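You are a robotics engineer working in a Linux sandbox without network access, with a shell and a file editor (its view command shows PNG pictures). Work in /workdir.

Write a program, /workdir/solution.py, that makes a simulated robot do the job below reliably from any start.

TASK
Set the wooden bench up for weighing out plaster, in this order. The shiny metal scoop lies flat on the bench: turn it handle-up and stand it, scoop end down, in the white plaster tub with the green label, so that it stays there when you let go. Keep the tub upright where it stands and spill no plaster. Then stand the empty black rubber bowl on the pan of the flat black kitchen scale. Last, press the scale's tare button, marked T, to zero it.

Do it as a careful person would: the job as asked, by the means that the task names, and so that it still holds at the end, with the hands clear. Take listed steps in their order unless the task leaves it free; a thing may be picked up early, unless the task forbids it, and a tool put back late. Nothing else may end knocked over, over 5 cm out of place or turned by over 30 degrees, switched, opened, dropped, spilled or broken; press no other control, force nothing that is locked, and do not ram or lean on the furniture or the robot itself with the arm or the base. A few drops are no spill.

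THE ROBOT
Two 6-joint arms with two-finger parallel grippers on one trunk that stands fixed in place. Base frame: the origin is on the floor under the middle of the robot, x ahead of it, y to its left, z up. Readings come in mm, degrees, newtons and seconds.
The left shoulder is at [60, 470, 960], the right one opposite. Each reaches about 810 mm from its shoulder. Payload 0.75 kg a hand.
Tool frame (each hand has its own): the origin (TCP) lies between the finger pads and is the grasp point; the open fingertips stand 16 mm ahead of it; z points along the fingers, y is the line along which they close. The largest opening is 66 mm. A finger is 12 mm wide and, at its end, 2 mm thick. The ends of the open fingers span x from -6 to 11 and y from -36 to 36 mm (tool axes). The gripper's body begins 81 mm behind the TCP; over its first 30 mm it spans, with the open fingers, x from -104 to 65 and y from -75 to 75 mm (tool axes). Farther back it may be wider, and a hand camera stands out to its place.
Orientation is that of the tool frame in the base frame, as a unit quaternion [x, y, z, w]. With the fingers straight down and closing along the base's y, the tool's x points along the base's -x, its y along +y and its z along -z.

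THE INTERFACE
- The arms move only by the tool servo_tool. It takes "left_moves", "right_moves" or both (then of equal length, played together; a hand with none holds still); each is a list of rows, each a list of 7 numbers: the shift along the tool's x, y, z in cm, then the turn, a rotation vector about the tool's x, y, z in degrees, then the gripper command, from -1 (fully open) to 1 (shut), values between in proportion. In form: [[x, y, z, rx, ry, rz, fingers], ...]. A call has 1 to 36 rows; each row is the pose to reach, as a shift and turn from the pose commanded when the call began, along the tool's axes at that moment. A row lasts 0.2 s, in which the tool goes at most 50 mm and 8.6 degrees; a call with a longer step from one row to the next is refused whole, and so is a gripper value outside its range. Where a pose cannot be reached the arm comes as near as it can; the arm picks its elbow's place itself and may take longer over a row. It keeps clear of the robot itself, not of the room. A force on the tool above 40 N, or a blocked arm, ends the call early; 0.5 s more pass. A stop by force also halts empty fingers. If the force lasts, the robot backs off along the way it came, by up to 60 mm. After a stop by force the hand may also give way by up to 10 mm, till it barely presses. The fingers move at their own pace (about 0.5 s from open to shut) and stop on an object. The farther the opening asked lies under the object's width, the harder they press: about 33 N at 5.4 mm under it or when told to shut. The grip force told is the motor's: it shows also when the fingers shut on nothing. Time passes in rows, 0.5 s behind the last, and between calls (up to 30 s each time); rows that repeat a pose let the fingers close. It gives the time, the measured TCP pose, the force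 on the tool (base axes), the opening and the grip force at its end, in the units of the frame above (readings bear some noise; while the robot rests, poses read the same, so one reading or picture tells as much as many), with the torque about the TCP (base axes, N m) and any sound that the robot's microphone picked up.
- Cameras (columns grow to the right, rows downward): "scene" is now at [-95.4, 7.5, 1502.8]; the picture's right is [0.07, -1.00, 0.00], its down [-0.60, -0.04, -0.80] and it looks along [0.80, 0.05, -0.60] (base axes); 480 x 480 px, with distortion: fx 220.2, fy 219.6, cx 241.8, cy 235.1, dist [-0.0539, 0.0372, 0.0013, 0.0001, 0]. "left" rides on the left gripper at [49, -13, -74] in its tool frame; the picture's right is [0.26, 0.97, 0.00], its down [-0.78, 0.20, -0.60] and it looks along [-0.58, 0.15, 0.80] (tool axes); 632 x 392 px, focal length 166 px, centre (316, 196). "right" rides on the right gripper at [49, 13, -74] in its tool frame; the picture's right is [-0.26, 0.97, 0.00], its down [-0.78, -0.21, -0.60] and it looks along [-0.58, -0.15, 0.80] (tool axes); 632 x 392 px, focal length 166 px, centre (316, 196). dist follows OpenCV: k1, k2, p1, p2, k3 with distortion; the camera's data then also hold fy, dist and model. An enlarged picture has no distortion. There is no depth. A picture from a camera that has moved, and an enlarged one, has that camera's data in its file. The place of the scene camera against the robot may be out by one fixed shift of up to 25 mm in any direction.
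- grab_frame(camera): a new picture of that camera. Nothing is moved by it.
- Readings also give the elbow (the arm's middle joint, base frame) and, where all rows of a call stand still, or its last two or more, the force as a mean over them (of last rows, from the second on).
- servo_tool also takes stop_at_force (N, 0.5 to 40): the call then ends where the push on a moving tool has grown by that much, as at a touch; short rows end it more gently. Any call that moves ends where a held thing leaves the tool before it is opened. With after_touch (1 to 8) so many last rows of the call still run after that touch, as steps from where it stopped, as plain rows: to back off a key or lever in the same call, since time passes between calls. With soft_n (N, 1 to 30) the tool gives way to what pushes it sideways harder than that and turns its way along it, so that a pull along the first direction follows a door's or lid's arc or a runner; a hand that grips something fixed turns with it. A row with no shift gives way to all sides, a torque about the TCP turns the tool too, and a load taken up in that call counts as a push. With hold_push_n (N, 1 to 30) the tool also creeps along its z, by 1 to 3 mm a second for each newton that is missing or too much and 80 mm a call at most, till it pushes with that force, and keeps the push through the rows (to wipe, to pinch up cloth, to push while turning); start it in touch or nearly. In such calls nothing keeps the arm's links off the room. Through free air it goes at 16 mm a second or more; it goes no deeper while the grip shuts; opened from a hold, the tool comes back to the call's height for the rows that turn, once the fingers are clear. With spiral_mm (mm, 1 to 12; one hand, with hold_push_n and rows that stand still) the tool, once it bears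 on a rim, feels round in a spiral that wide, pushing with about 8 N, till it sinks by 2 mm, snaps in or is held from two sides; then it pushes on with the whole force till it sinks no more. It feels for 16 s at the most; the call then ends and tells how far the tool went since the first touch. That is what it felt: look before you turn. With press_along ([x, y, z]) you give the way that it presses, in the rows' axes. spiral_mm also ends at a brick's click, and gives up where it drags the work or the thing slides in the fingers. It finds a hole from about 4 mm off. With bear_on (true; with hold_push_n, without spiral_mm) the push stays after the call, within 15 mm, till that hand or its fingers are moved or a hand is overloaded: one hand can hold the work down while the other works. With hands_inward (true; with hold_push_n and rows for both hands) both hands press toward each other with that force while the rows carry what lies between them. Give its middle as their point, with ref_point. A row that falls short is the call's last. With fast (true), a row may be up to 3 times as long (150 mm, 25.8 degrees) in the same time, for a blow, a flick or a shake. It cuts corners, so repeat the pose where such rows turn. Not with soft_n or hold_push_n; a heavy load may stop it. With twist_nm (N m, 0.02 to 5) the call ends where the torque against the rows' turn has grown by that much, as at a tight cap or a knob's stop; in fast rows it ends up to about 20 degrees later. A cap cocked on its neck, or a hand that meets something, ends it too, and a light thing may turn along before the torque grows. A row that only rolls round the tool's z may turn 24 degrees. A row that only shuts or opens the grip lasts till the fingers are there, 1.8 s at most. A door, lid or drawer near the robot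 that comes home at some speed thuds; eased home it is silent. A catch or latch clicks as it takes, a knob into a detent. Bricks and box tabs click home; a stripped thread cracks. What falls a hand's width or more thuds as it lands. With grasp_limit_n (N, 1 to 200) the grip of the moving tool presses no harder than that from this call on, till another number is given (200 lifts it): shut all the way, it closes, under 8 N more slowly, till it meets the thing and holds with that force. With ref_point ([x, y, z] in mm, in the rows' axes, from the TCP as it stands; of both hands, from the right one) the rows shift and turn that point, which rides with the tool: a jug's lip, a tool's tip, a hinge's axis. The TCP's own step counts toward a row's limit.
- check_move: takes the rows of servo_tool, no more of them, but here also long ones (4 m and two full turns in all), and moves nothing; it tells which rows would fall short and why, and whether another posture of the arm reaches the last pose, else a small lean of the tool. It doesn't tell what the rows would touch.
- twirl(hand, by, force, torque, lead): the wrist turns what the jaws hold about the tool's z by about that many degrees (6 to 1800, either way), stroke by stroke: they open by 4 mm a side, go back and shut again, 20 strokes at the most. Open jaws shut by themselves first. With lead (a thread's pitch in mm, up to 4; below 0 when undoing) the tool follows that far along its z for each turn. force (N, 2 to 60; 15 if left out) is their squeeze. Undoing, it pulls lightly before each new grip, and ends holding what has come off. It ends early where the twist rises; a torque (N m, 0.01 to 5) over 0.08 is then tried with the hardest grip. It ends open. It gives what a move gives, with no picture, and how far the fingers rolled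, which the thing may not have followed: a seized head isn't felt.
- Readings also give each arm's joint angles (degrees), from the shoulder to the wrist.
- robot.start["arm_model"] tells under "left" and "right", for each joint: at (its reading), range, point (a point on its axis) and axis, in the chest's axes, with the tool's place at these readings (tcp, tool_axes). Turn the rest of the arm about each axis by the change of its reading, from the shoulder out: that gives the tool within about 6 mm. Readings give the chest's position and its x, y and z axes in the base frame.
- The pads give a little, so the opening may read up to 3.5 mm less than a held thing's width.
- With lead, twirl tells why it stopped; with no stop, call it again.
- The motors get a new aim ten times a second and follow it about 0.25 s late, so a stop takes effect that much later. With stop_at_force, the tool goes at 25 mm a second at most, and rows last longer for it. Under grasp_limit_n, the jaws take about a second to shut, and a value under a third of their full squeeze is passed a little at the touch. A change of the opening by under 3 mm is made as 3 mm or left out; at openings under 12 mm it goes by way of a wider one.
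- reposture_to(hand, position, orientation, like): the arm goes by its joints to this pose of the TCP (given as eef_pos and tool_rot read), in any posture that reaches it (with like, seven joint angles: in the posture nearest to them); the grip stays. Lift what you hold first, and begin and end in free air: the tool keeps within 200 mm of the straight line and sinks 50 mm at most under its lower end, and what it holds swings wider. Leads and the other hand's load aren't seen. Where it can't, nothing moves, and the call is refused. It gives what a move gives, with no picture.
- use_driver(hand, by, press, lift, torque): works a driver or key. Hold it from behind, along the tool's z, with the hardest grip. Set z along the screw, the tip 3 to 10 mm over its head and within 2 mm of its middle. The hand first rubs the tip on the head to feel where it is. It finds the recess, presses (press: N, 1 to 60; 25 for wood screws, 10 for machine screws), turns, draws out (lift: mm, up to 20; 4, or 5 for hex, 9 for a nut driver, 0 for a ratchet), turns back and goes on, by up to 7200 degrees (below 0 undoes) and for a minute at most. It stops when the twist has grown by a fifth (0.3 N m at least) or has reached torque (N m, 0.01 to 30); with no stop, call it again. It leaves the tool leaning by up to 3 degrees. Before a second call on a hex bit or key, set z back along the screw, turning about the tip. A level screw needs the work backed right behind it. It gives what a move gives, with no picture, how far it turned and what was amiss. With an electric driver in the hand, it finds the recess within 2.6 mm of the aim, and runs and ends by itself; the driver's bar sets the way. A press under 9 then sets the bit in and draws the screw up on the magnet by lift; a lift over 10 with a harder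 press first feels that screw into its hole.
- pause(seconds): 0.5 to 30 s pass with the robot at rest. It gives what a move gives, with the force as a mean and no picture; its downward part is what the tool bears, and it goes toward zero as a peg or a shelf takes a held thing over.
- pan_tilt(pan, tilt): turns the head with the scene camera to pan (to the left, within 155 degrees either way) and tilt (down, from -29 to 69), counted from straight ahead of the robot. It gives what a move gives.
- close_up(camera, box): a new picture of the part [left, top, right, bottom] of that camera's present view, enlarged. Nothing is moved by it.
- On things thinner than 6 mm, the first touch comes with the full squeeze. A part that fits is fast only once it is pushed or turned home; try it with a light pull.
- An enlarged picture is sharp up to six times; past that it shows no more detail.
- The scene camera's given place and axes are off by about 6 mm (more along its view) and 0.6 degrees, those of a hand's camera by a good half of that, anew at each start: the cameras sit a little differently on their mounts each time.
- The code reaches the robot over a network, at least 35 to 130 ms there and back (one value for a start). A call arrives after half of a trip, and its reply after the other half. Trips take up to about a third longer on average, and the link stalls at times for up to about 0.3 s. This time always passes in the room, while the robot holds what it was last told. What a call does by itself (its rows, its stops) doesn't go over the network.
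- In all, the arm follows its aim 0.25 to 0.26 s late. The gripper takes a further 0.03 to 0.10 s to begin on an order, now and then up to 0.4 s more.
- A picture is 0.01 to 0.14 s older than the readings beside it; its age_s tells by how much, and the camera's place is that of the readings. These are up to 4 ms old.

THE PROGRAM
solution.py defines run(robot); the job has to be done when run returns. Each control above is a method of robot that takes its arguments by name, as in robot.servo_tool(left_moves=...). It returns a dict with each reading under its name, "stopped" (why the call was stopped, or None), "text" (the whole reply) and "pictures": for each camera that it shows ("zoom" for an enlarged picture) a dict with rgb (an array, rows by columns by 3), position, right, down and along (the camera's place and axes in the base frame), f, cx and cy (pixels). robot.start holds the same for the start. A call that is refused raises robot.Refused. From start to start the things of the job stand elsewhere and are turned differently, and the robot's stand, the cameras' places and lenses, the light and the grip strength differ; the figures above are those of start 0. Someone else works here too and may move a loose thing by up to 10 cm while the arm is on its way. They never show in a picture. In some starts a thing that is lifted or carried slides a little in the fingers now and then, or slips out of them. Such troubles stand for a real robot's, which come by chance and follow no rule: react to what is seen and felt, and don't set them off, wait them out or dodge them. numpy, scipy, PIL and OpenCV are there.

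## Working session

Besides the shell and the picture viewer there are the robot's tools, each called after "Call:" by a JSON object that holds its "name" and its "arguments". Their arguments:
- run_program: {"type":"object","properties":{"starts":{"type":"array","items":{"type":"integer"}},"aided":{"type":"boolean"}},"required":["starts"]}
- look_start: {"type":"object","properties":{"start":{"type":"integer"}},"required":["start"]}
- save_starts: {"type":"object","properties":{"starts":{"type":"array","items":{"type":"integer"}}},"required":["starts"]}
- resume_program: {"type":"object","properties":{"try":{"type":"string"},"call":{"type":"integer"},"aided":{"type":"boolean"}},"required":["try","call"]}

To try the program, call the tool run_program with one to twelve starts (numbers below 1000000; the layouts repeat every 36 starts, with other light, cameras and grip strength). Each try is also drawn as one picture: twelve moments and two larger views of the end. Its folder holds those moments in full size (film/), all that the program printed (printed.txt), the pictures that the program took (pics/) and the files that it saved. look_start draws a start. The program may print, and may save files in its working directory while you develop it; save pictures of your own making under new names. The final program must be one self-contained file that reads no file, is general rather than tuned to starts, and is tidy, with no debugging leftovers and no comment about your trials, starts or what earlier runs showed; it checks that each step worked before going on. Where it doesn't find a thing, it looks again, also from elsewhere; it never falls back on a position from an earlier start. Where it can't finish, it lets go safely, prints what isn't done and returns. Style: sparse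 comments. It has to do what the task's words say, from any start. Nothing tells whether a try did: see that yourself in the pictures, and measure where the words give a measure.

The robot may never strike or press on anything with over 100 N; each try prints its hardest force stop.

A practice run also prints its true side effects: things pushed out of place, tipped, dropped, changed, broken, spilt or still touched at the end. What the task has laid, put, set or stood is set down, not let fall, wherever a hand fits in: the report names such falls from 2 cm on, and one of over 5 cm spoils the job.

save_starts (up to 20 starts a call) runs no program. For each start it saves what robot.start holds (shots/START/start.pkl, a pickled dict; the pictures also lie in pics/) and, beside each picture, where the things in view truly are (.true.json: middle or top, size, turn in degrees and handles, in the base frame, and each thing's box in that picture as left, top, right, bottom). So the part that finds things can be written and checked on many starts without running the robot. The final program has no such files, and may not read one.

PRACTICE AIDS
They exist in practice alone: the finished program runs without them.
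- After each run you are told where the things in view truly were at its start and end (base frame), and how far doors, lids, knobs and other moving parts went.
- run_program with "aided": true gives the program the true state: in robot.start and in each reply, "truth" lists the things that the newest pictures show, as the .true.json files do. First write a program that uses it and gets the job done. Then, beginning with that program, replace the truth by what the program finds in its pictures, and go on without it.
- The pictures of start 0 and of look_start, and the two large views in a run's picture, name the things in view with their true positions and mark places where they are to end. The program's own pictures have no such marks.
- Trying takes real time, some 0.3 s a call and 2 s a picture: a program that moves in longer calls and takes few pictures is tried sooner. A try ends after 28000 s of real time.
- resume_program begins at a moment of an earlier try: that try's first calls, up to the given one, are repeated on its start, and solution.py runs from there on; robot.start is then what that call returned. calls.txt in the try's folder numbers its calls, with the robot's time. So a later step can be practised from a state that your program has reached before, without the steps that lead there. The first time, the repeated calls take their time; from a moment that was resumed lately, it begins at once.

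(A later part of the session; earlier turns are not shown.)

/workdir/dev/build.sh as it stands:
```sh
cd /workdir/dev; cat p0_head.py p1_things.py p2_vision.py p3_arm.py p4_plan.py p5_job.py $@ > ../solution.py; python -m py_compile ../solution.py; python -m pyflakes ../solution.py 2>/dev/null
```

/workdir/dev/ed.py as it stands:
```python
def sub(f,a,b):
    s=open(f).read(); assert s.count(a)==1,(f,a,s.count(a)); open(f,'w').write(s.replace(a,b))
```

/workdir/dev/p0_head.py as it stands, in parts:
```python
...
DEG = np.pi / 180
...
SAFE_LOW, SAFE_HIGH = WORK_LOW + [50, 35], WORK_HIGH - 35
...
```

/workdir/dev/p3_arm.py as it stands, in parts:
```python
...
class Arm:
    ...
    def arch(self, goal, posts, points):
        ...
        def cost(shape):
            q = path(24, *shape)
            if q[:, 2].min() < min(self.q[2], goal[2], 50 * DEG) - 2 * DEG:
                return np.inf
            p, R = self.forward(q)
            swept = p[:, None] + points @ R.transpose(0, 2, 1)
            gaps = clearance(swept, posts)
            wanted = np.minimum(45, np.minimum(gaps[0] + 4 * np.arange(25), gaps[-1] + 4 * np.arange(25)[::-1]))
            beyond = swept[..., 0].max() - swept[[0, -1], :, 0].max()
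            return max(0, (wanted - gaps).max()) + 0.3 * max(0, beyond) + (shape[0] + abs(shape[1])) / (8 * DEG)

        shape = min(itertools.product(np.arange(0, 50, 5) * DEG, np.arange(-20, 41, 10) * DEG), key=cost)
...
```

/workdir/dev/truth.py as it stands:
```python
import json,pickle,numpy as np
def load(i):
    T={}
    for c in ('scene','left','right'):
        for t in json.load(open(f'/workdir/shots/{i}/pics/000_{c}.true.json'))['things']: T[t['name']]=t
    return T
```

```bash
cd /workdir/dev; cat p5_job.py; cat spy.py
```

```text
# ---------------------------------------------------------------- the job

class Bench:
    """Where the things are, as the cameras tell it."""

    def __init__(self, robot, arms):
        self.robot, self.arms = robot, arms
        self.seen, self.lies = {}, {}  # in the scene camera's own reckoning
        self.errors = {}  # where a hand's camera has shown how far that is out
        self.missed = None  # where a hand's camera has just looked in vain
        self.scoop_in_tub = False
        self.scene = None

    def steady(self):
        """Let the arms come to rest and read where they are."""
        reply = self.robot.pause(seconds=0.6)
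        for arm in self.arms:
            arm.read(reply)

    def view(self, reply, name):
        picture = reply["pictures"][name]
        axes = np.array([picture[axis] for axis in ("right", "down", "along")], float).T
        return View(picture, Pose(np.array(picture["position"], float), axes),
                    np.ones(picture["rgb"].shape[:2], np.float32))

    def whole(self, camera):
        return self.view(self.robot.grab_frame(camera=camera), camera)

    def zoom(self, camera, box):
        return self.view(self.robot.close_up(camera=camera, box=box), "zoom")

    def scene_at(self, pose):
        return self.zoom("scene", self.scene.box(pose(rings((165, 0), (165, 70)))))

    def from_hand(self, arm):
        self.steady()
        return self.whole(arm.side).behind(map(arm.pose, finger_parts(arm.width)))

    def error_at(self, point):
        if not self.errors:
            return np.zeros(3)
        places, errors = zip(*self.errors.values())
        return np.average(errors, 0, 1 / (30 + np.linalg.norm(np.array(places) - point, axis=1)) ** 2)

    def place(self, name):
        return self.seen[name].shifted(self.error_at(self.seen[name].p))

    def confirm(self, name, pose):
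        """Take over what a hand's camera has measured: as the scene camera's error, or else as a move."""
        lying = self.lies[name].levelled(pose)
        if lying.apart(self.place(name)) < (30 if self.errors else 50):
            self.errors[name] = (self.seen[name].p, lying.p - self.seen[name].p)
        self.seen[name] = lying.shifted(-self.error_at(self.seen[name].p))

    def posts(self, but=None):
        """The things as upright cylinders to keep clear of."""
        at_large = "scoop" not in self.seen and not any(arm.load for arm in self.arms)
        sizes = {"tub": ([0, 0, 0], 80, 230) if self.scoop_in_tub or at_large else ([0, 0, 0], RIM_RADIUS, TUB_HEIGHT),
                 "bowl": ([0, 0, 0], RIM_RADIUS, BOWL_HEIGHT), "scoop": ([-65, 0, 0], 105, 20),
                 "scale": ([0, 0, 0], 115, SCALE_HEIGHT)}
        return [(*self.place(name)(middle)[:2], radius, self.seen[name].p[2] + height)
                for name, (middle, radius, height) in sizes.items() if name in self.seen and name != but]

    def masks(self, name, where):
        """The other things, as far as they could be taken for this one or hide it."""
        others = {"scoop": ("scale", "tub", "bowl"), "bowl": ("tub",), "scale": ("bowl",), "tub": ()}[name]
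        return [part for other in others if other in self.seen for part in self.lies[other].parts(where(other))]

    def search_scene(self, view, name):
        """Find the thing in a view of the whole bench, and check it in an enlarged one."""
        self.seen.pop(name, None)
        masks = self.masks(name, self.seen.get)
        _, lead = best(search(view.behind(masks), lie, WORK_LOW, WORK_HIGH) for lie in LIES[name])
        near, lies = self.scene_at(lead).behind(masks), LIES[name]
        if name == "bowl" and "scale" in self.seen and lead.apart(self.seen["scale"]) < 125:
            lies = [BOWL_ON_PAN]
        score, pose, lie = best((*settle(near, lie, lead, 15.0, least=0.7), lie) for lie in lies)
        if score > lie.sure and not (self.missed and pose.apart(self.missed) < 20):
            self.seen[name], self.lies[name] = lie.levelled(pose), lie

    def survey(self, *names):
        if self.scene is None:
            self.robot.pan_tilt(pan=0, tilt=42)
            self.scene = self.whole("scene")
        corners = [(x, y, BENCH_Z) for x in (WORK_LOW[0], WORK_HIGH[0]) for y in (WORK_LOW[1], WORK_HIGH[1])]
        view = self.zoom("scene", self.scene.box(np.array(corners)))
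        for name in names:
            self.search_scene(view, name)
        self.missed = None

    def search_from(self, arm, names):
        """Look over the arm's half of the bench with its hand's camera."""
        middle = np.array([380, arm.shoulder[1] / 2, BENCH_Z + 340])
        arm.opening = WIDEST
        arm.travel(Pose(middle, pointing(0.0, 33 * DEG)), self.posts())
        view = self.from_hand(arm)
        low, high = np.maximum(WORK_LOW, middle[:2] - 360), np.minimum(WORK_HIGH, middle[:2] + 420)
        for name in names:
            masked = view.behind(self.masks(name, self.place))
            score, pose, lie = best((*search(masked, lie, low, high, True), lie) for lie in LIES[name])
            if score > lie.sure:
                self.seen[name], self.lies[name] = lie.levelled(pose).shifted(-self.error_at(pose.p)), lie

    def close_look(self, arm, name, near):
        """The thing's pose as the hand's camera has it, sought round a pose."""
        view, lie = self.from_hand(arm).behind(self.masks(name, self.place)), self.lies[name]
        score, pose = best(settle(view, lie, near, within, True, 0.3) for within in (18.0, 8.0))
        if score < lie.sure + 0.15:
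            score, pose = best([(score, pose), search(view, lie, near.p - 120, near.p + 120, True)])
        if score < lie.sure:
            self.missed = self.seen[name]
            raise Failed(f"the {arm.side} hand does not see the {name}")
        return pose


class TubWatch:
    """Follows the scoop over the tub from two sides, by what has changed since the tub stood alone."""

    def __init__(self, bench, watcher):
        self.bench, self.watcher, self.tub = bench, watcher, bench.place("tub")
        watcher.opening = WIDEST
        watcher.travel(plan_watch(watcher, self.tub), bench.posts())
        space = rings((135, -20), (135, 370))
        self.tubs = {"scene": bench.seen["tub"], watcher.side: self.tub}
        self.boxes = {camera: bench.whole(camera).box(tub(space)) for camera, tub in self.tubs.items()}
        self.backgrounds = {}
        self.backgrounds.update(zip(self.boxes, self.views()))

    def views(self):
        """Both pictures, with each camera moved so that it has the tub in the same place."""
        self.bench.steady()
        views = []
        for camera, box in self.boxes.items():
            view = replace(self.bench.zoom(camera, box), before=self.backgrounds.get(camera))
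            spread = [20, 20, 0, 0, 0, 0]
            if camera != "scene":
                view = view.behind(map(self.watcher.pose, finger_parts(WIDEST)))
                spread = [22, 22, 18, 4, 4, 0]
            score, self.tubs[camera] = fit([view], TUB, self.tubs[camera], spread, 12.0)
            if score < 0.35:
                raise Failed("the tub is not where it was")
            views.append(view.aligned(self.tubs[camera], self.tub))
        return views

    def held_scoop(self, worker):
        views = [view.behind(map(worker.pose, hand_parts(worker.width))) for view in self.views()]
        score, scoop = -1.0, None
        for pivot in (0, -20, 20, -40):
            near = worker.pose @ Pose(np.zeros(3), rot_y(pivot * DEG)) @ worker.load.held
            score, scoop = best([(score, scoop), fit(views, SCOOP_ALOFT, near, [15, 15, 15, 6, 8, 4], 12.0)])
            if score > 0.58:
                break
        if score < 0.46:
            raise Failed("the scoop is not seen over the tub")
        return scoop

    def scoop_stands(self, facing):
        views = [view.behind(map(self.tub, TUB_PARTS)) for view in self.views()]
        for turn in (0, 90, -90, 180):
            near = standing_scoop(self.tub, facing + turn * DEG, IN_TUB)
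            score, scoop = fit(views, SCOOP_ALOFT, near, [8, 25, 25, 20, 10, 10], 14.0, 0.3)
            if score > 0.42 and scoop.R[2, 0] > np.cos(40 * DEG):
                return True
        return False


class Job:
    STEPS = ("stand the scoop in the tub", "stand the bowl on the scale", "tare the scale")

    def __init__(self, robot):
        self.robot = robot
        self.arms = [Arm(robot, "left"), Arm(robot, "right")]
        self.bench = Bench(robot, self.arms)
        self.done = self.layings = 0
        self.settings = []  # how far from the pan, as the scene camera has it, the bowl was aimed each time
        self.pressed = False

    def best_arm(self, plan, *args):
        """Cost, plan and arm for whichever arm does it best."""
        return cheapest((*plan(arm, *args), arm) for arm in self.arms)

    def park(self, *arms):
        for arm in arms or self.arms:
            rest = Pose(np.array([250.0, np.sign(arm.shoulder[1]) * 640, BENCH_Z + 270]), pointing(0.0, 0.0))
            if self.bench.scene is None:
                arm.reposture(arm.joints(rest))
            elif arm.pose.apart(rest) > 40:
                arm.travel(rest, self.bench.posts())

    def find(self, *names):
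        """With the arms out of the way, find these things; look from the hands for what the head misses."""
        self.park()
        self.bench.survey(*names)
        for arm in (*self.arms, None):
            missing = [name for name in names if name not in self.bench.seen]
            if not missing:
                return
            if not arm:
                raise Failed(f"the {' and the '.join(missing)} cannot be found")
            self.bench.search_from(arm, missing)
            self.park()

    def take(self, arm, name, grip, hull):
        """Close in till the thing is seen twice in one place, then grip it and lift it."""
        bench = self.bench
        pose, posts = bench.place(name), bench.posts()
        _, look = cheapest((arm.strain(look) + crowding([look], hand_points(WIDEST), posts, 40) + 0.7 * rank, look)
                           for rank, look in enumerate(grip.looks(pose)))
        arm.opening = WIDEST
        arm.travel(look, posts)
        pose = bench.close_look(arm, name, pose)
        arm.opening = grip.opening
        for _ in range(4):
            if pose.apart(bench.place(name)) > 60:
                raise Failed(f"the {name} has moved")
            arm.reach(grip.hover(pose))
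            before, pose = pose, bench.close_look(arm, name, pose)
            if np.linalg.norm((pose.p - before.p)[:2]) < 7:
                break
        else:
            raise Failed(f"the {name} does not keep still")
        bench.confirm(name, pose)
        arm.reach(grip.on(pose))
        arm.fingers(0)
        if not grip.widths[0] < arm.width < grip.widths[1]:
            raise Failed(f"the {arm.side} hand has no proper hold of the {name}")
        lying = Pose(pose.p, bench.lies[name].levelled(pose).R)
        arm.load = Load(hull, grip.held(lying), arm.pose @ grip.on(pose).inverse() @ lying, grip.opening)
        del bench.seen[name]
        lifts = [arm.pose.backed(back).shifted(up * UP) for back, up in ((15, 35), (35, 20), (55, 5))]
        arm.line(min(lifts, key=arm.strain))

    def put_down(self, arm, place):
        """Lower what the hand holds till it bears, let go and draw back."""
        tool = place @ arm.load.held.inverse()
        arm.travel(tool.shifted(35 * UP), self.bench.posts())
        arm.reach(tool.shifted(20 * UP))
        if not arm.feel(tool, 30):
            raise Failed(f"the {arm.side} hand finds nothing to put its load on")
        arm.release(arm.load.opening)
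        self.withdraw(arm)

    def withdraw(self, arm):
        ways = [arm.pose.backed(back).shifted(up * UP) for back, up in ((35, 50), (55, 30), (80, 5))]
        arm.line(min(ways, key=arm.strain))

    def let_go(self):
        """Put back whatever is held and take the hands away from the things."""
        for arm in self.arms:
            if arm.load:
                cost, place = cheapest(free_places(arm, self.bench.posts(), 20 * DEG))
                self.put_down(arm, place if cost < np.inf else arm.load.source)
            if arm.opening == 0:
                arm.fingers(45)
                self.withdraw(arm)
            elif arm.pose.p[2] < BENCH_Z + 60:
                self.withdraw(arm)

    def take_scoop(self, arm, grip):
        self.take(arm, "scoop", grip, SCOOP_HULL)
        look = self.bench.lies["scoop"].look
        score, scoop = fit([self.bench.from_hand(arm)], look, arm.pose @ arm.load.held, [5, 3, 4, 6, 10, 3], 8.0)
        if score > 0.45:
            arm.load.held = arm.pose.inverse() @ scoop

    def lay_scoop_anew(self):
        bench = self.bench
        self.layings += 1
        cost, grip, arm = self.best_arm(plan_any_grip, bench.place("scoop"), bench.posts("scoop"))
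        if cost == np.inf:
            raise Failed("the scoop is out of reach")
        self.take_scoop(arm, grip)
        self.put_down(arm, plan_laying(arm, bench.place("tub"), bench.posts()))

    def line_up(self, worker, watch):
        """Bring the scoop upright over the tub's mouth. Tells which way it faces there."""
        tub, load, posts = watch.tub, worker.load, self.bench.posts()
        cost, facing = plan_standing(worker, tub, load.held, posts)
        if cost == np.inf:
            raise Failed("the scoop has turned in the fingers")
        worker.travel(standing_scoop(tub, facing, OVER_TUB) @ load.held.inverse(), posts)
        over = standing_scoop(tub, facing, OVER_TUB - 10)
        for _ in range(6):
            scoop = watch.held_scoop(worker)
            load.held = worker.pose.inverse() @ scoop
            if np.linalg.norm((over(SCOOP_TIP) - scoop(SCOOP_TIP))[:2]) < 7 and over.angle_to(scoop) < 6 * DEG:
                return facing
            worker.reach(over @ load.held.inverse())
        raise Failed("the scoop does not line up with the tub")

    def lower_scoop(self, worker, tub, facing):
        above, inside, bottom = (standing_scoop(tub, facing, height) @ worker.load.held.inverse()
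                                 for height in (OVER_TUB - 20, 25, IN_TUB))
        worker.reach(above)
        if worker.feel(inside, 0, step=12.0, lag=14.0):
            worker.line(above.shifted(20 * UP))
            raise Failed("the scoop has caught on the tub")
        worker.feel(bottom, 24)
        worker.release(30)
        worker.fingers(WIDEST)
        worker.line(worker.pose.backed(90).shifted(20 * UP))

    def stand_scoop(self):
        bench = self.bench
        if not bench.errors:
            self.look_at_scale()
        cost, grip, worker = self.best_arm(plan_scoop, bench.place("scoop"), bench.place("tub"), bench.posts("scoop"))
        if cost > 9 + 30 * self.layings:
            self.lay_scoop_anew()
            return
        self.park(worker)
        watch, facing = TubWatch(bench, self.arms[worker is self.arms[0]]), 0.0
        self.take_scoop(worker, grip)
        try:
            facing = self.line_up(worker, watch)
            self.lower_scoop(worker, watch.tub, facing)
        except Failed as trouble:
            if worker.load:
                raise
            print(f"Trouble: {trouble}.")
            self.let_go()
        self.park(worker)
        bench.scoop_in_tub = watch.scoop_stands(facing)
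        if not bench.scoop_in_tub:
            raise Failed("the scoop does not stand in the tub")

    def look_at_scale(self):
        """The arm that can press the button, its pose for that, and the scale as its camera has it."""
        bench = self.bench
        cost, press, arm = self.best_arm(plan_press, bench.place("scale")(BUTTON), bench.posts("scale"))
        if cost == np.inf:
            raise Failed("the scale is out of reach")
        arm.opening = WIDEST
        arm.travel(press.shifted([15, 0, 105]), bench.posts())
        scale = bench.close_look(arm, "scale", bench.place("scale"))
        bench.confirm("scale", scale)
        return arm, press, scale

    def hand_bowl_over(self):
        bench = self.bench
        bowl, posts = bench.place("bowl"), bench.posts("bowl")
        cost, grip, arm = self.best_arm(lambda arm: cheapest(wall_grips(arm, bowl, posts)))
        if cost == np.inf:
            raise Failed("the bowl is out of reach")
        self.take(arm, "bowl", grip, BOWL_HULL)
        taker = min(self.arms, key=lambda arm: bench.place("scale").apart(Pose(arm.shoulder)))
        self.put_down(arm, plan_handover(arm, taker, posts))

    def set_bowl(self):
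        bench = self.bench
        pan, posts = bench.seen["scale"](PAN), bench.posts("bowl")
        spot, miss = bench.place("scale")(PAN), bench.seen["bowl"].p - pan
        if self.settings:
            spot = pan + self.settings[-1] - 0.7 * miss * (np.linalg.norm(miss) < 35)
        cost, grip, arm = self.best_arm(plan_bowl, bench.place("bowl"), spot, posts)
        if cost == np.inf:
            self.hand_bowl_over()
            return
        self.pressed = False
        self.take(arm, "bowl", grip, BOWL_HULL)
        place = plan_setting(arm, spot, arm.load.held, posts)[1]
        if not place:
            raise Failed("the bowl cannot be brought to the scale")
        self.put_down(arm, place)
        self.settings.append(spot - pan)
        bench.seen["bowl"], bench.lies["bowl"] = bench.seen["scale"] @ Pose(PAN), BOWL_ON_PAN

    def tare(self):
        bench = self.bench
        bowl_on_scale = bench.seen["scale"].inverse() @ bench.seen["bowl"]
        arm, press, scale = self.look_at_scale()
        if bench.close_look(arm, "bowl", scale @ bowl_on_scale).apart(scale @ bowl_on_scale) > 25:
            raise Failed("the bowl has moved")
        arm.opening = 0
        for _ in range(4):
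            arm.reach(Pose(scale(BUTTON) + 20 * UP, press.R).backed(16), within=2.5)
            before, scale = scale, bench.close_look(arm, "scale", scale)
            if np.linalg.norm(scale(BUTTON) - before(BUTTON)) < 4:
                break
        press = Pose(scale(BUTTON), press.R).backed(16)
        arm.reach(press.shifted(8 * UP), within=2.5)
        self.pressed = arm.feel(press, 30, step=3.0, lag=16.0)
        arm.line(press.shifted(100 * UP))
        arm.opening = WIDEST

    def steps_done(self):
        """Look the bench over and count the steps that hold."""
        bench = self.bench
        if not bench.scoop_in_tub:
            self.find("scale", "tub", "bowl", "scoop")
            return 0
        self.find("scale", "tub", "bowl")
        scale = bench.seen["scale"]
        if bench.seen["bowl"].apart(scale @ Pose(PAN)) > 15 + 5 * len(self.settings):
            return 1
        return 3 if self.pressed and shows_zero(bench.scene_at(scale), scale) else 2

    def attempt(self, action):
        try:
            action()
        except (Failed, self.robot.Refused) as trouble:
            print(f"Trouble: {trouble}.")

    def advance(self):
        self.let_go()
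        self.done = self.steps_done()
        if self.done < len(self.STEPS):
            (self.stand_scoop, self.set_bowl, self.tare)[self.done]()

    def run(self):
        for _ in range(16):
            self.attempt(self.advance)
            if self.done == len(self.STEPS):
                print("Done.")
                return
        self.attempt(self.let_go)
        self.attempt(self.park)
        print(f"Not done: {'; '.join(self.STEPS[self.done:])}.")


def run(robot):
    Job(robot).run()


# ================= DEV ONLY
import pickle, sys, time as _time
np.set_printoptions(precision=1, suppress=True, linewidth=200)
REC, FITS, TRUTH, LOG = [], [], {}, open('log.txt', 'w')
def _where(n=1):
    f, out = sys._getframe(2), []
    while f:
        c = f.f_code.co_name
        if c in ('held_scoop','scoop_stands','close_look','search_scene','search_from','take_scoop','take','put_down','look_at_scale','tare','stand_scoop','set_bowl','views','__init__','survey','let_go','feel','reach','travel','park','withdraw','fingers','search','reposture','line_up','lower_scoop','lay_scoop_anew','hand_bowl_over','steps_done'):
            out.append(c + (':' + f.f_locals['name'] if 'name' in f.f_locals else ''))
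        f = f.f_back
    return '<'.join(out[:n])
def _t(n):
    t = TRUTH.get(n)
    return t and (t.get('centre'), t.get('yaw'), t.get('tilt'), t.get('handles'))
class Spy:
    def __init__(s, r): s.r = r; s.start = r.start; s.Refused = r.Refused; s.n = 0
    def __getattr__(s, n):
        def f(**k):
            s.n += 1
            try: o = getattr(s.r, n)(**k)
            except s.Refused as e: print('REFUSED', n, e); raise
            for t in o.get('truth', []): TRUTH[t['name']] = t
            ex = [l for l in o['text'].split('\n') if not l.startswith(('clock','left','right','chest','head pan','taken','stops so far')) and 'times; it' not in l and l != 'heard: click']
            if ex: print('   NOTE', s.n, _where(3), str(ex)[:260])
            sd = 'left' if 'left_moves' in k else 'right' if 'right_moves' in k else k.get('hand')
            if sd:
                a = JOB.arms[sd == 'right']; p = tool_pose(o, sd)
                print(s.n, o['clock'], _where(3), sd, p.p, 'w', o[sd + '_width'], 'F', o[sd + '_force'], 'q', o[sd + '_joint angles'], 'click' if 'click' in o['text'] else '', file=LOG, flush=True)
            for name, pic in (o.get('pictures') or {}).items():
                p = {a: b for a, b in pic.items() if a != 'rgb'}; p['png'] = cv2.imencode('.png', pic['rgb'])[1]; pic['id'] = len(REC)
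                REC.append(dict(tag=_where(3), call=s.n, cam=k.get('camera'), zoom=name == 'zoom', pic=p, truth=dict(TRUTH),
                                arms={a.side: (a.pose.p, a.pose.R, a.width, a.load and (a.load.held.p, a.load.held.R)) for a in JOB.arms}))
                print(s.n, o.get('clock'), 'pic', pic['id'], _where(3), 'scoop', _t('flour scoop'), 'tub', _t('plaster tub'), 'bowl', _t('rubber bowl'), file=LOG, flush=True)
            return o
        return f
_fit = fit
def fit(views, look, pose, *a, **k):
    s, p = _fit(views, look, pose, *a, **k)
    name = [n for n in ('SCOOP','SCOOP_UPTURNED','SCOOP_ALOFT','TUB','BOWL','SCALE') if globals()[n] is look][0]
    w = _where(3)
    FITS.append(dict(tag=w, look=name, score=s, pose=(p.p, p.R), prior=(pose.p, pose.R), args=(a, k),
                     views=[dict(id=v.picture['id'], cam=(v.camera.p, v.camera.R), clear=cv2.imencode('.png', v.clear.astype(np.uint8))[1], before=v.before and v.before.picture['id']) for v in views]))
    if not w.startswith('search<'):
        print('      fit', len(FITS) - 1, w, name, round(s, 2), p.p, 'd', p.p - pose.p, rotvec(pose.R.T @ p.R) / DEG, file=LOG, flush=True)
    return s, p
def run(robot):
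    global JOB
    JOB = Job(Spy(robot))
    try: JOB.run()
    finally:
        pickle.dump((REC, FITS), open('rec2.pkl', 'wb')); print('calls', JOB.robot.n, 'pics', len(REC), 'clock', JOB.arms[0].reply['clock'], 'cpu', round(_time.process_time()))
_follow = Arm.follow
_LAGF = open('lag.txt', 'w')
def follow(self, path, *a, **k):
    q0 = self.q
    r = _follow(self, path, *a, **k)
    np.savetxt(_LAGF, [[JOB.robot.n, self.side == 'right', r, k.get('free', True), *q0 / DEG, *path[-1] / DEG, *self.joints(self.aim, path[-1]) / DEG, *self.q / DEG, *self.rising, *self.reply[self.side + '_force']]], '%.2f'); _LAGF.flush()
    return r
Arm.follow = follow
```

```bash
cd /workdir/dev; cat t22.py; cat lg.sh; cat ed.py; ls ../runs | tail -5
```

```text
exec(open('/workdir/dev/lib.py').read())
from truth import load
class Rb: pass
np.set_printoptions(precision=0,suppress=True)
for i in range(int(sys.argv[1]),36,2):
    r=Rb(); r.start=pickle.load(open(f'../shots/{i}/start.pkl','rb'))
    L=Arm(r,'left'); T=load(i)
    sc,tub,bowl,scale=[tpose(T,n) for n in ('scoop','tub','bowl','scale')]
    P=[(*tub.p[:2],63,981),(*bowl.p[:2],63,940),(*scale.p[:2],120,900)]
    c,g=plan_scoop(L,sc,tub,P)
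    if c>9:
        c,g=plan_any_grip(L,sc,P); L.load=Load(SCOOP_HULL,g.held(sc),sc,50); sc=plan_laying(L,tub,P); c,g=plan_scoop(L,sc,tub,P)
    h=g.held(sc); c,b=plan_standing(L,tub,h,P)
    p0=g.on(sc).backed(15).shifted(35*UP); L.q=L.joints(p0); L.load=Load(SCOOP_HULL,h,sc,50)
    goal=standing_scoop(tub,b,OVER_TUB)@h.inverse()
    pts=np.vstack([hand_points(15),h(SCOOP_HULL)])
    q=L.arch(L.joints(goal),P,pts); p,R=L.forward(q)
    S=[Pose(a,B)@h for a,B in zip(p,R)]; n=len(S)
    land=[s([-35,0,0])[0]+s.R[0,0]*min(130,s.p[2]-900) for s in S]
    gap=min(clearance(Pose(s.p,s.R)(SCOOP_HULL),P[:1]) for s in S[n//4:])
    print(i,'x',[int(S[k]([-35,0,0])[0]) for k in (0,n//4,n//2,3*n//4,-1)],'z',[int(S[k].p[2]-880) for k in (0,n//4,n//2,3*n//4,-1)],'land',int(min(land)),'tubgap',int(gap))
# lg.sh run pattern
grep -n "$2" /workdir/runs/$1/log.txt | grep -v " pic .*survey" | sed -e 's/^[0-9]*://' -e 's/ tub (.*//' -e 's/ q \[.*\]//' -e 's/<stand_scoop//' -e 's/<set_bowl//' -e 's/None pic/pic/' -e 's/\.0\([],]\)/\1/g' -e 's/  */ /g'| cut -c1-150
def sub(f,a,b):
    s=open(f).read(); assert s.count(a)==1,(f,a,s.count(a)); open(f,'w').write(s.replace(a,b))
027_start55
027_start56
028_start55
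029_start55
030_start55
```

```bash
cd /workdir/dev; export OMP_NUM_THREADS=1 OPENBLAS_NUM_THREADS=1; cat lib.py; (python t22.py 0 > /tmp/a0.txt &  python t22.py 1 > /tmp/a1.txt; wait); sort -n /tmp/a0.txt /tmp/a1.txt
```

```text
import pickle,sys,time,glob,os
for _f in ('p0_head','p1_things','p2_vision','p3_arm','p4_plan'):
    try: exec(open(f'/workdir/dev/{_f}.py').read())
    except Exception as e: print('skip',_f,e)
np.set_printoptions(precision=1,suppress=True,linewidth=200)
RUNS=['006_start0','007_start1','007_start5','007_start7','008_start2','008_start3','008_start4','008_start11','008_start12','008_start15']
def recs(rn,*tags):
    for r in pickle.load(open(f'/workdir/runs/{rn}/rec.pkl','rb')):
        if not tags or r['tag'] in tags or r['tag']+':'+r['cam'] in tags:
            r['pic']['rgb']=cv2.imdecode(r['pic']['png'],1); r['run']=rn
            yield r
def mk(pic,hidden=(),before=None,shift=0):
    return View(pic,Pose(np.add(pic['position'],shift),np.array([pic[a] for a in('right','down','along')],float).T),np.ones(pic['rgb'].shape[:2],np.float32),before).behind(hidden)
def tpose(r,n):
    T=r['truth'] if 'truth' in r else r
    if n=='scale': p=T['kitchen scale pan']['top']; return Pose(np.array([p[0]-18,p[1],880.]))
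    t=T[{'scoop':'flour scoop','tub':'plaster tub','bowl':'rubber bowl'}[n]]
    if n=='scoop':
        R=rot_z(t['yaw']*DEG); return Pose(np.array(t['handles'][0])-R@[3.5,0,0],R)
    return Pose(np.array([*t['centre'][:2],t['centre'][2]-(50 if n=='tub' else 30)]))
def draw(v,items,label='',crop=None,S=None,img=None):
    im=v.picture['rgb'][...,::-1].copy() if img is None else img; k=2; im=cv2.resize(im,None,fx=k,fy=k,interpolation=cv2.INTER_CUBIC); allp=[]
    for thing,pose,col in items:
        for sh in thing:
            P,N=v.outline(sh,pose,110*sh.weight); P=P[v.tones(pose(P),1)[...,3]>0.5]
            for u in v.project(pose(P)): cv2.circle(im,tuple(((u+.5)*k).astype(int)),2,col,-1); allp.append(u*k)
    if crop and allp:
        a=np.array(allp); c=(a.min(0)+a.max(0))/2; h=max(20,(a.max(0)-a.min(0)).max()/2*crop)
        M=np.array([[1,0,h-c[0]],[0,1,h-c[1]]]); im=cv2.warpAffine(im,M,(int(2*h),int(2*h)))
    if S: im=cv2.resize(im,(int(S*im.shape[1]/im.shape[0]),S),interpolation=cv2.INTER_AREA)
    cv2.putText(im,label,(3,13),0,0.42,(0,255,255),1); return im
def sheet(ims,cols,out='/workdir/m.png'):
    H=max(i.shape[0] for i in ims); W=max(i.shape[1] for i in ims)
    rows=(len(ims)+cols-1)//cols; M=np.zeros((rows*H,cols*W,3),np.uint8)
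    for k,i in enumerate(ims): M[k//cols*H:k//cols*H+i.shape[0],k%cols*W:k%cols*W+i.shape[1]]=i
    cv2.imwrite(out,M)
def fing(pose,w):
    hp=hand_points(w)[:12]; return [pose(np.vstack([f,f*[1,0,1]+[0,np.sign(f[0,1])*w/2,0]])) for f in (hp[0::2],hp[1::2])]
def tool(r,side): a=r['arms'][side]; return Pose(a[0],a[1]),a[2]
def fingers_hull(opening):
    return [np.array([(x,s*(opening/2+out),z) for z,x0,t in ((19,8,3),(-15,16,20),(-32,23,52),(-55,23,52)) for x in (-x0,x0) for out in (-1,t)],float) for s in (-1,1)]
def load2(rn):
    REC,FITS=pickle.load(open(glob.glob(f'/workdir/runs/{rn}/rec2.pkl')[0],'rb'))
    return REC,FITS
def pic2(REC,i):
    p=REC[i]['pic']
    if 'rgb' not in p: p['rgb']=cv2.imdecode(p['png'],1)
    return p
def views2(REC,F):
    out=[]
    for d in F['views']:
        b=mk(pic2(REC,d['before'])) if d['before'] is not None else None
        out.append(View(pic2(REC,d['id']),Pose(*d['cam']),cv2.imdecode(d['clear'],0).astype(np.float32),b))
    return out
def shade(v):
    img=v.picture['rgb'][...,::-1].copy(); img[v.clear==0]=img[v.clear==0]*0.8+[45,0,0]; return img
0 x [581, 595, 618, 647, 681] z [84, 160, 275, 337, 297] land 587 tubgap 27
1 x [503, 508, 528, 569, 605] z [81, 146, 250, 326, 297] land 414 tubgap 27
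2 x [659, 664, 660, 663, 681] z [80, 176, 292, 344, 297] land 632 tubgap 27
3 x [560, 554, 526, 512, 525] z [78, 163, 269, 331, 297] land 508 tubgap 27
4 x [525, 535, 544, 582, 632] z [80, 186, 315, 367, 297] land 445 tubgap 27
5 x [581, 582, 571, 567, 587] z [79, 148, 251, 327, 297] land 527 tubgap 27
6 x [510, 509, 522, 572, 630] z [87, 181, 305, 363, 297] land 511 tubgap 27
7 x [563, 557, 528, 512, 525] z [76, 164, 266, 324, 297] land 460 tubgap 27
8 x [588, 570, 537, 526, 546] z [82, 158, 254, 323, 297] land 471 tubgap 27
9 x [657, 622, 545, 511, 529] z [84, 222, 350, 374, 297] land 507 tubgap 27
10 x [576, 544, 480, 460, 492] z [87, 190, 296, 353, 297] land 436 tubgap 27
11 x [600, 613, 627, 643, 664] z [82, 187, 301, 346, 297] land 638 tubgap 27
12 x [567, 552, 558, 590, 633] z [76, 157, 257, 322, 297] land 577 tubgap 27
13 x [508, 545, 600, 646, 681] z [81, 156, 267, 338, 297] land 457 tubgap 27
14 x [543, 520, 480, 478, 509] z [86, 187, 296, 352, 297] land 414 tubgap 27
15 x [565, 580, 609, 648, 681] z [77, 161, 277, 338, 297] land 584 tubgap 27
16 x [646, 635, 611, 602, 618] z [82, 179, 285, 338, 297] land 507 tubgap 27
17 x [609, 591, 553, 545, 566] z [84, 159, 264, 330, 297] land 495 tubgap 27
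18 x [554, 555, 554, 575, 618] z [84, 184, 307, 362, 297] land 514 tubgap 27
19 x [572, 573, 562, 571, 603] z [79, 204, 329, 366, 297] land 572 tubgap 27
20 x [547, 568, 607, 658, 701] z [80, 170, 281, 340, 297] land 548 tubgap 27
21 x [534, 548, 566, 588, 615] z [80, 162, 278, 336, 297] land 544 tubgap 27
22 x [628, 600, 545, 512, 521] z [82, 176, 277, 331, 297] land 447 tubgap 27
23 x [621, 599, 548, 512, 525] z [82, 199, 309, 352, 297] land 437 tubgap 27
24 x [566, 558, 543, 550, 574] z [83, 163, 270, 335, 297] land 452 tubgap 27
25 x [551, 567, 578, 594, 618] z [78, 164, 273, 337, 297] land 496 tubgap 27
26 x [647, 647, 632, 620, 632] z [81, 182, 298, 342, 297] land 612 tubgap 27
27 x [537, 516, 488, 498, 539] z [87, 193, 297, 353, 297] land 432 tubgap 27
28 x [563, 584, 614, 647, 675] z [77, 166, 282, 342, 297] land 585 tubgap 27
29 x [577, 574, 555, 558, 587] z [83, 204, 335, 372, 297] land 562 tubgap 27
30 x [535, 519, 482, 485, 521] z [87, 183, 301, 355, 297] land 445 tubgap 27
31 x [579, 612, 657, 690, 721] z [79, 158, 264, 335, 297] land 571 tubgap 27
32 x [570, 540, 478, 485, 545] z [84, 264, 415, 427, 297] land 484 tubgap 27
33 x [646, 637, 608, 601, 619] z [79, 172, 287, 342, 297] land 593 tubgap 27
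34 x [544, 540, 526, 540, 580] z [84, 181, 302, 358, 297] land 497 tubgap 27
35 x [607, 563, 488, 488, 548] z [84, 276, 420, 432, 297] land 493 tubgap 27
```

```bash
cd /workdir/dev; export OMP_NUM_THREADS=1 OPENBLAS_NUM_THREADS=1; cp p3_arm.py /tmp/p3_before.py
python - <<'E'
from ed import sub
sub('p3_arm.py','''            beyond = swept[..., 0].max() - swept[[0, -1], :, 0].max()
            return max(0, (wanted - gaps).max()) + 0.3 * max(0, beyond) + (shape[0] + abs(shape[1])) / (8 * DEG)
''','''            astray = swept[..., 0].max() - swept[[0, -1], :, 0].max()
            if self.load:
                astray += max(0, min(SAFE_LOW[0], *p[[0, -1], 0]) - p[:, 0].min())
            return max(0, (wanted - gaps).max()) + 0.3 * astray + (shape[0] + abs(shape[1])) / (8 * DEG)
''')
E
(python t22.py 0 > /tmp/b0.txt &  python t22.py 1 > /tmp/b1.txt; wait); diff <(sort -n /tmp/a0.txt /tmp/a1.txt) <(sort -n /tmp/b0.txt /tmp/b1.txt)
```

```text
11c11
< 10 x [576, 544, 480, 460, 492] z [87, 190, 296, 353, 297] land 436 tubgap 27
---
> 10 x [579, 569, 512, 480, 492] z [88, 204, 324, 376, 297] land 451 tubgap 27
15c15
< 14 x [543, 520, 480, 478, 509] z [86, 187, 296, 352, 297] land 414 tubgap 27
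---
> 14 x [547, 553, 525, 507, 509] z [83, 168, 278, 341, 297] land 458 tubgap 27
33c33
< 32 x [570, 540, 478, 485, 545] z [84, 264, 415, 427, 297] land 484 tubgap 27
---
> 32 x [570, 549, 504, 501, 545] z [82, 235, 369, 398, 297] land 505 tubgap 27
36c36
< 35 x [607, 563, 488, 488, 548] z [84, 276, 420, 432, 297] land 493 tubgap 27
---
> 35 x [607, 575, 513, 505, 548] z [81, 242, 376, 401, 297] land 513 tubgap 27
```

```bash
cd /workdir/dev; sh build.sh spy.py; wc -l ../solution.py
```

```text
1291 ../solution.py
```

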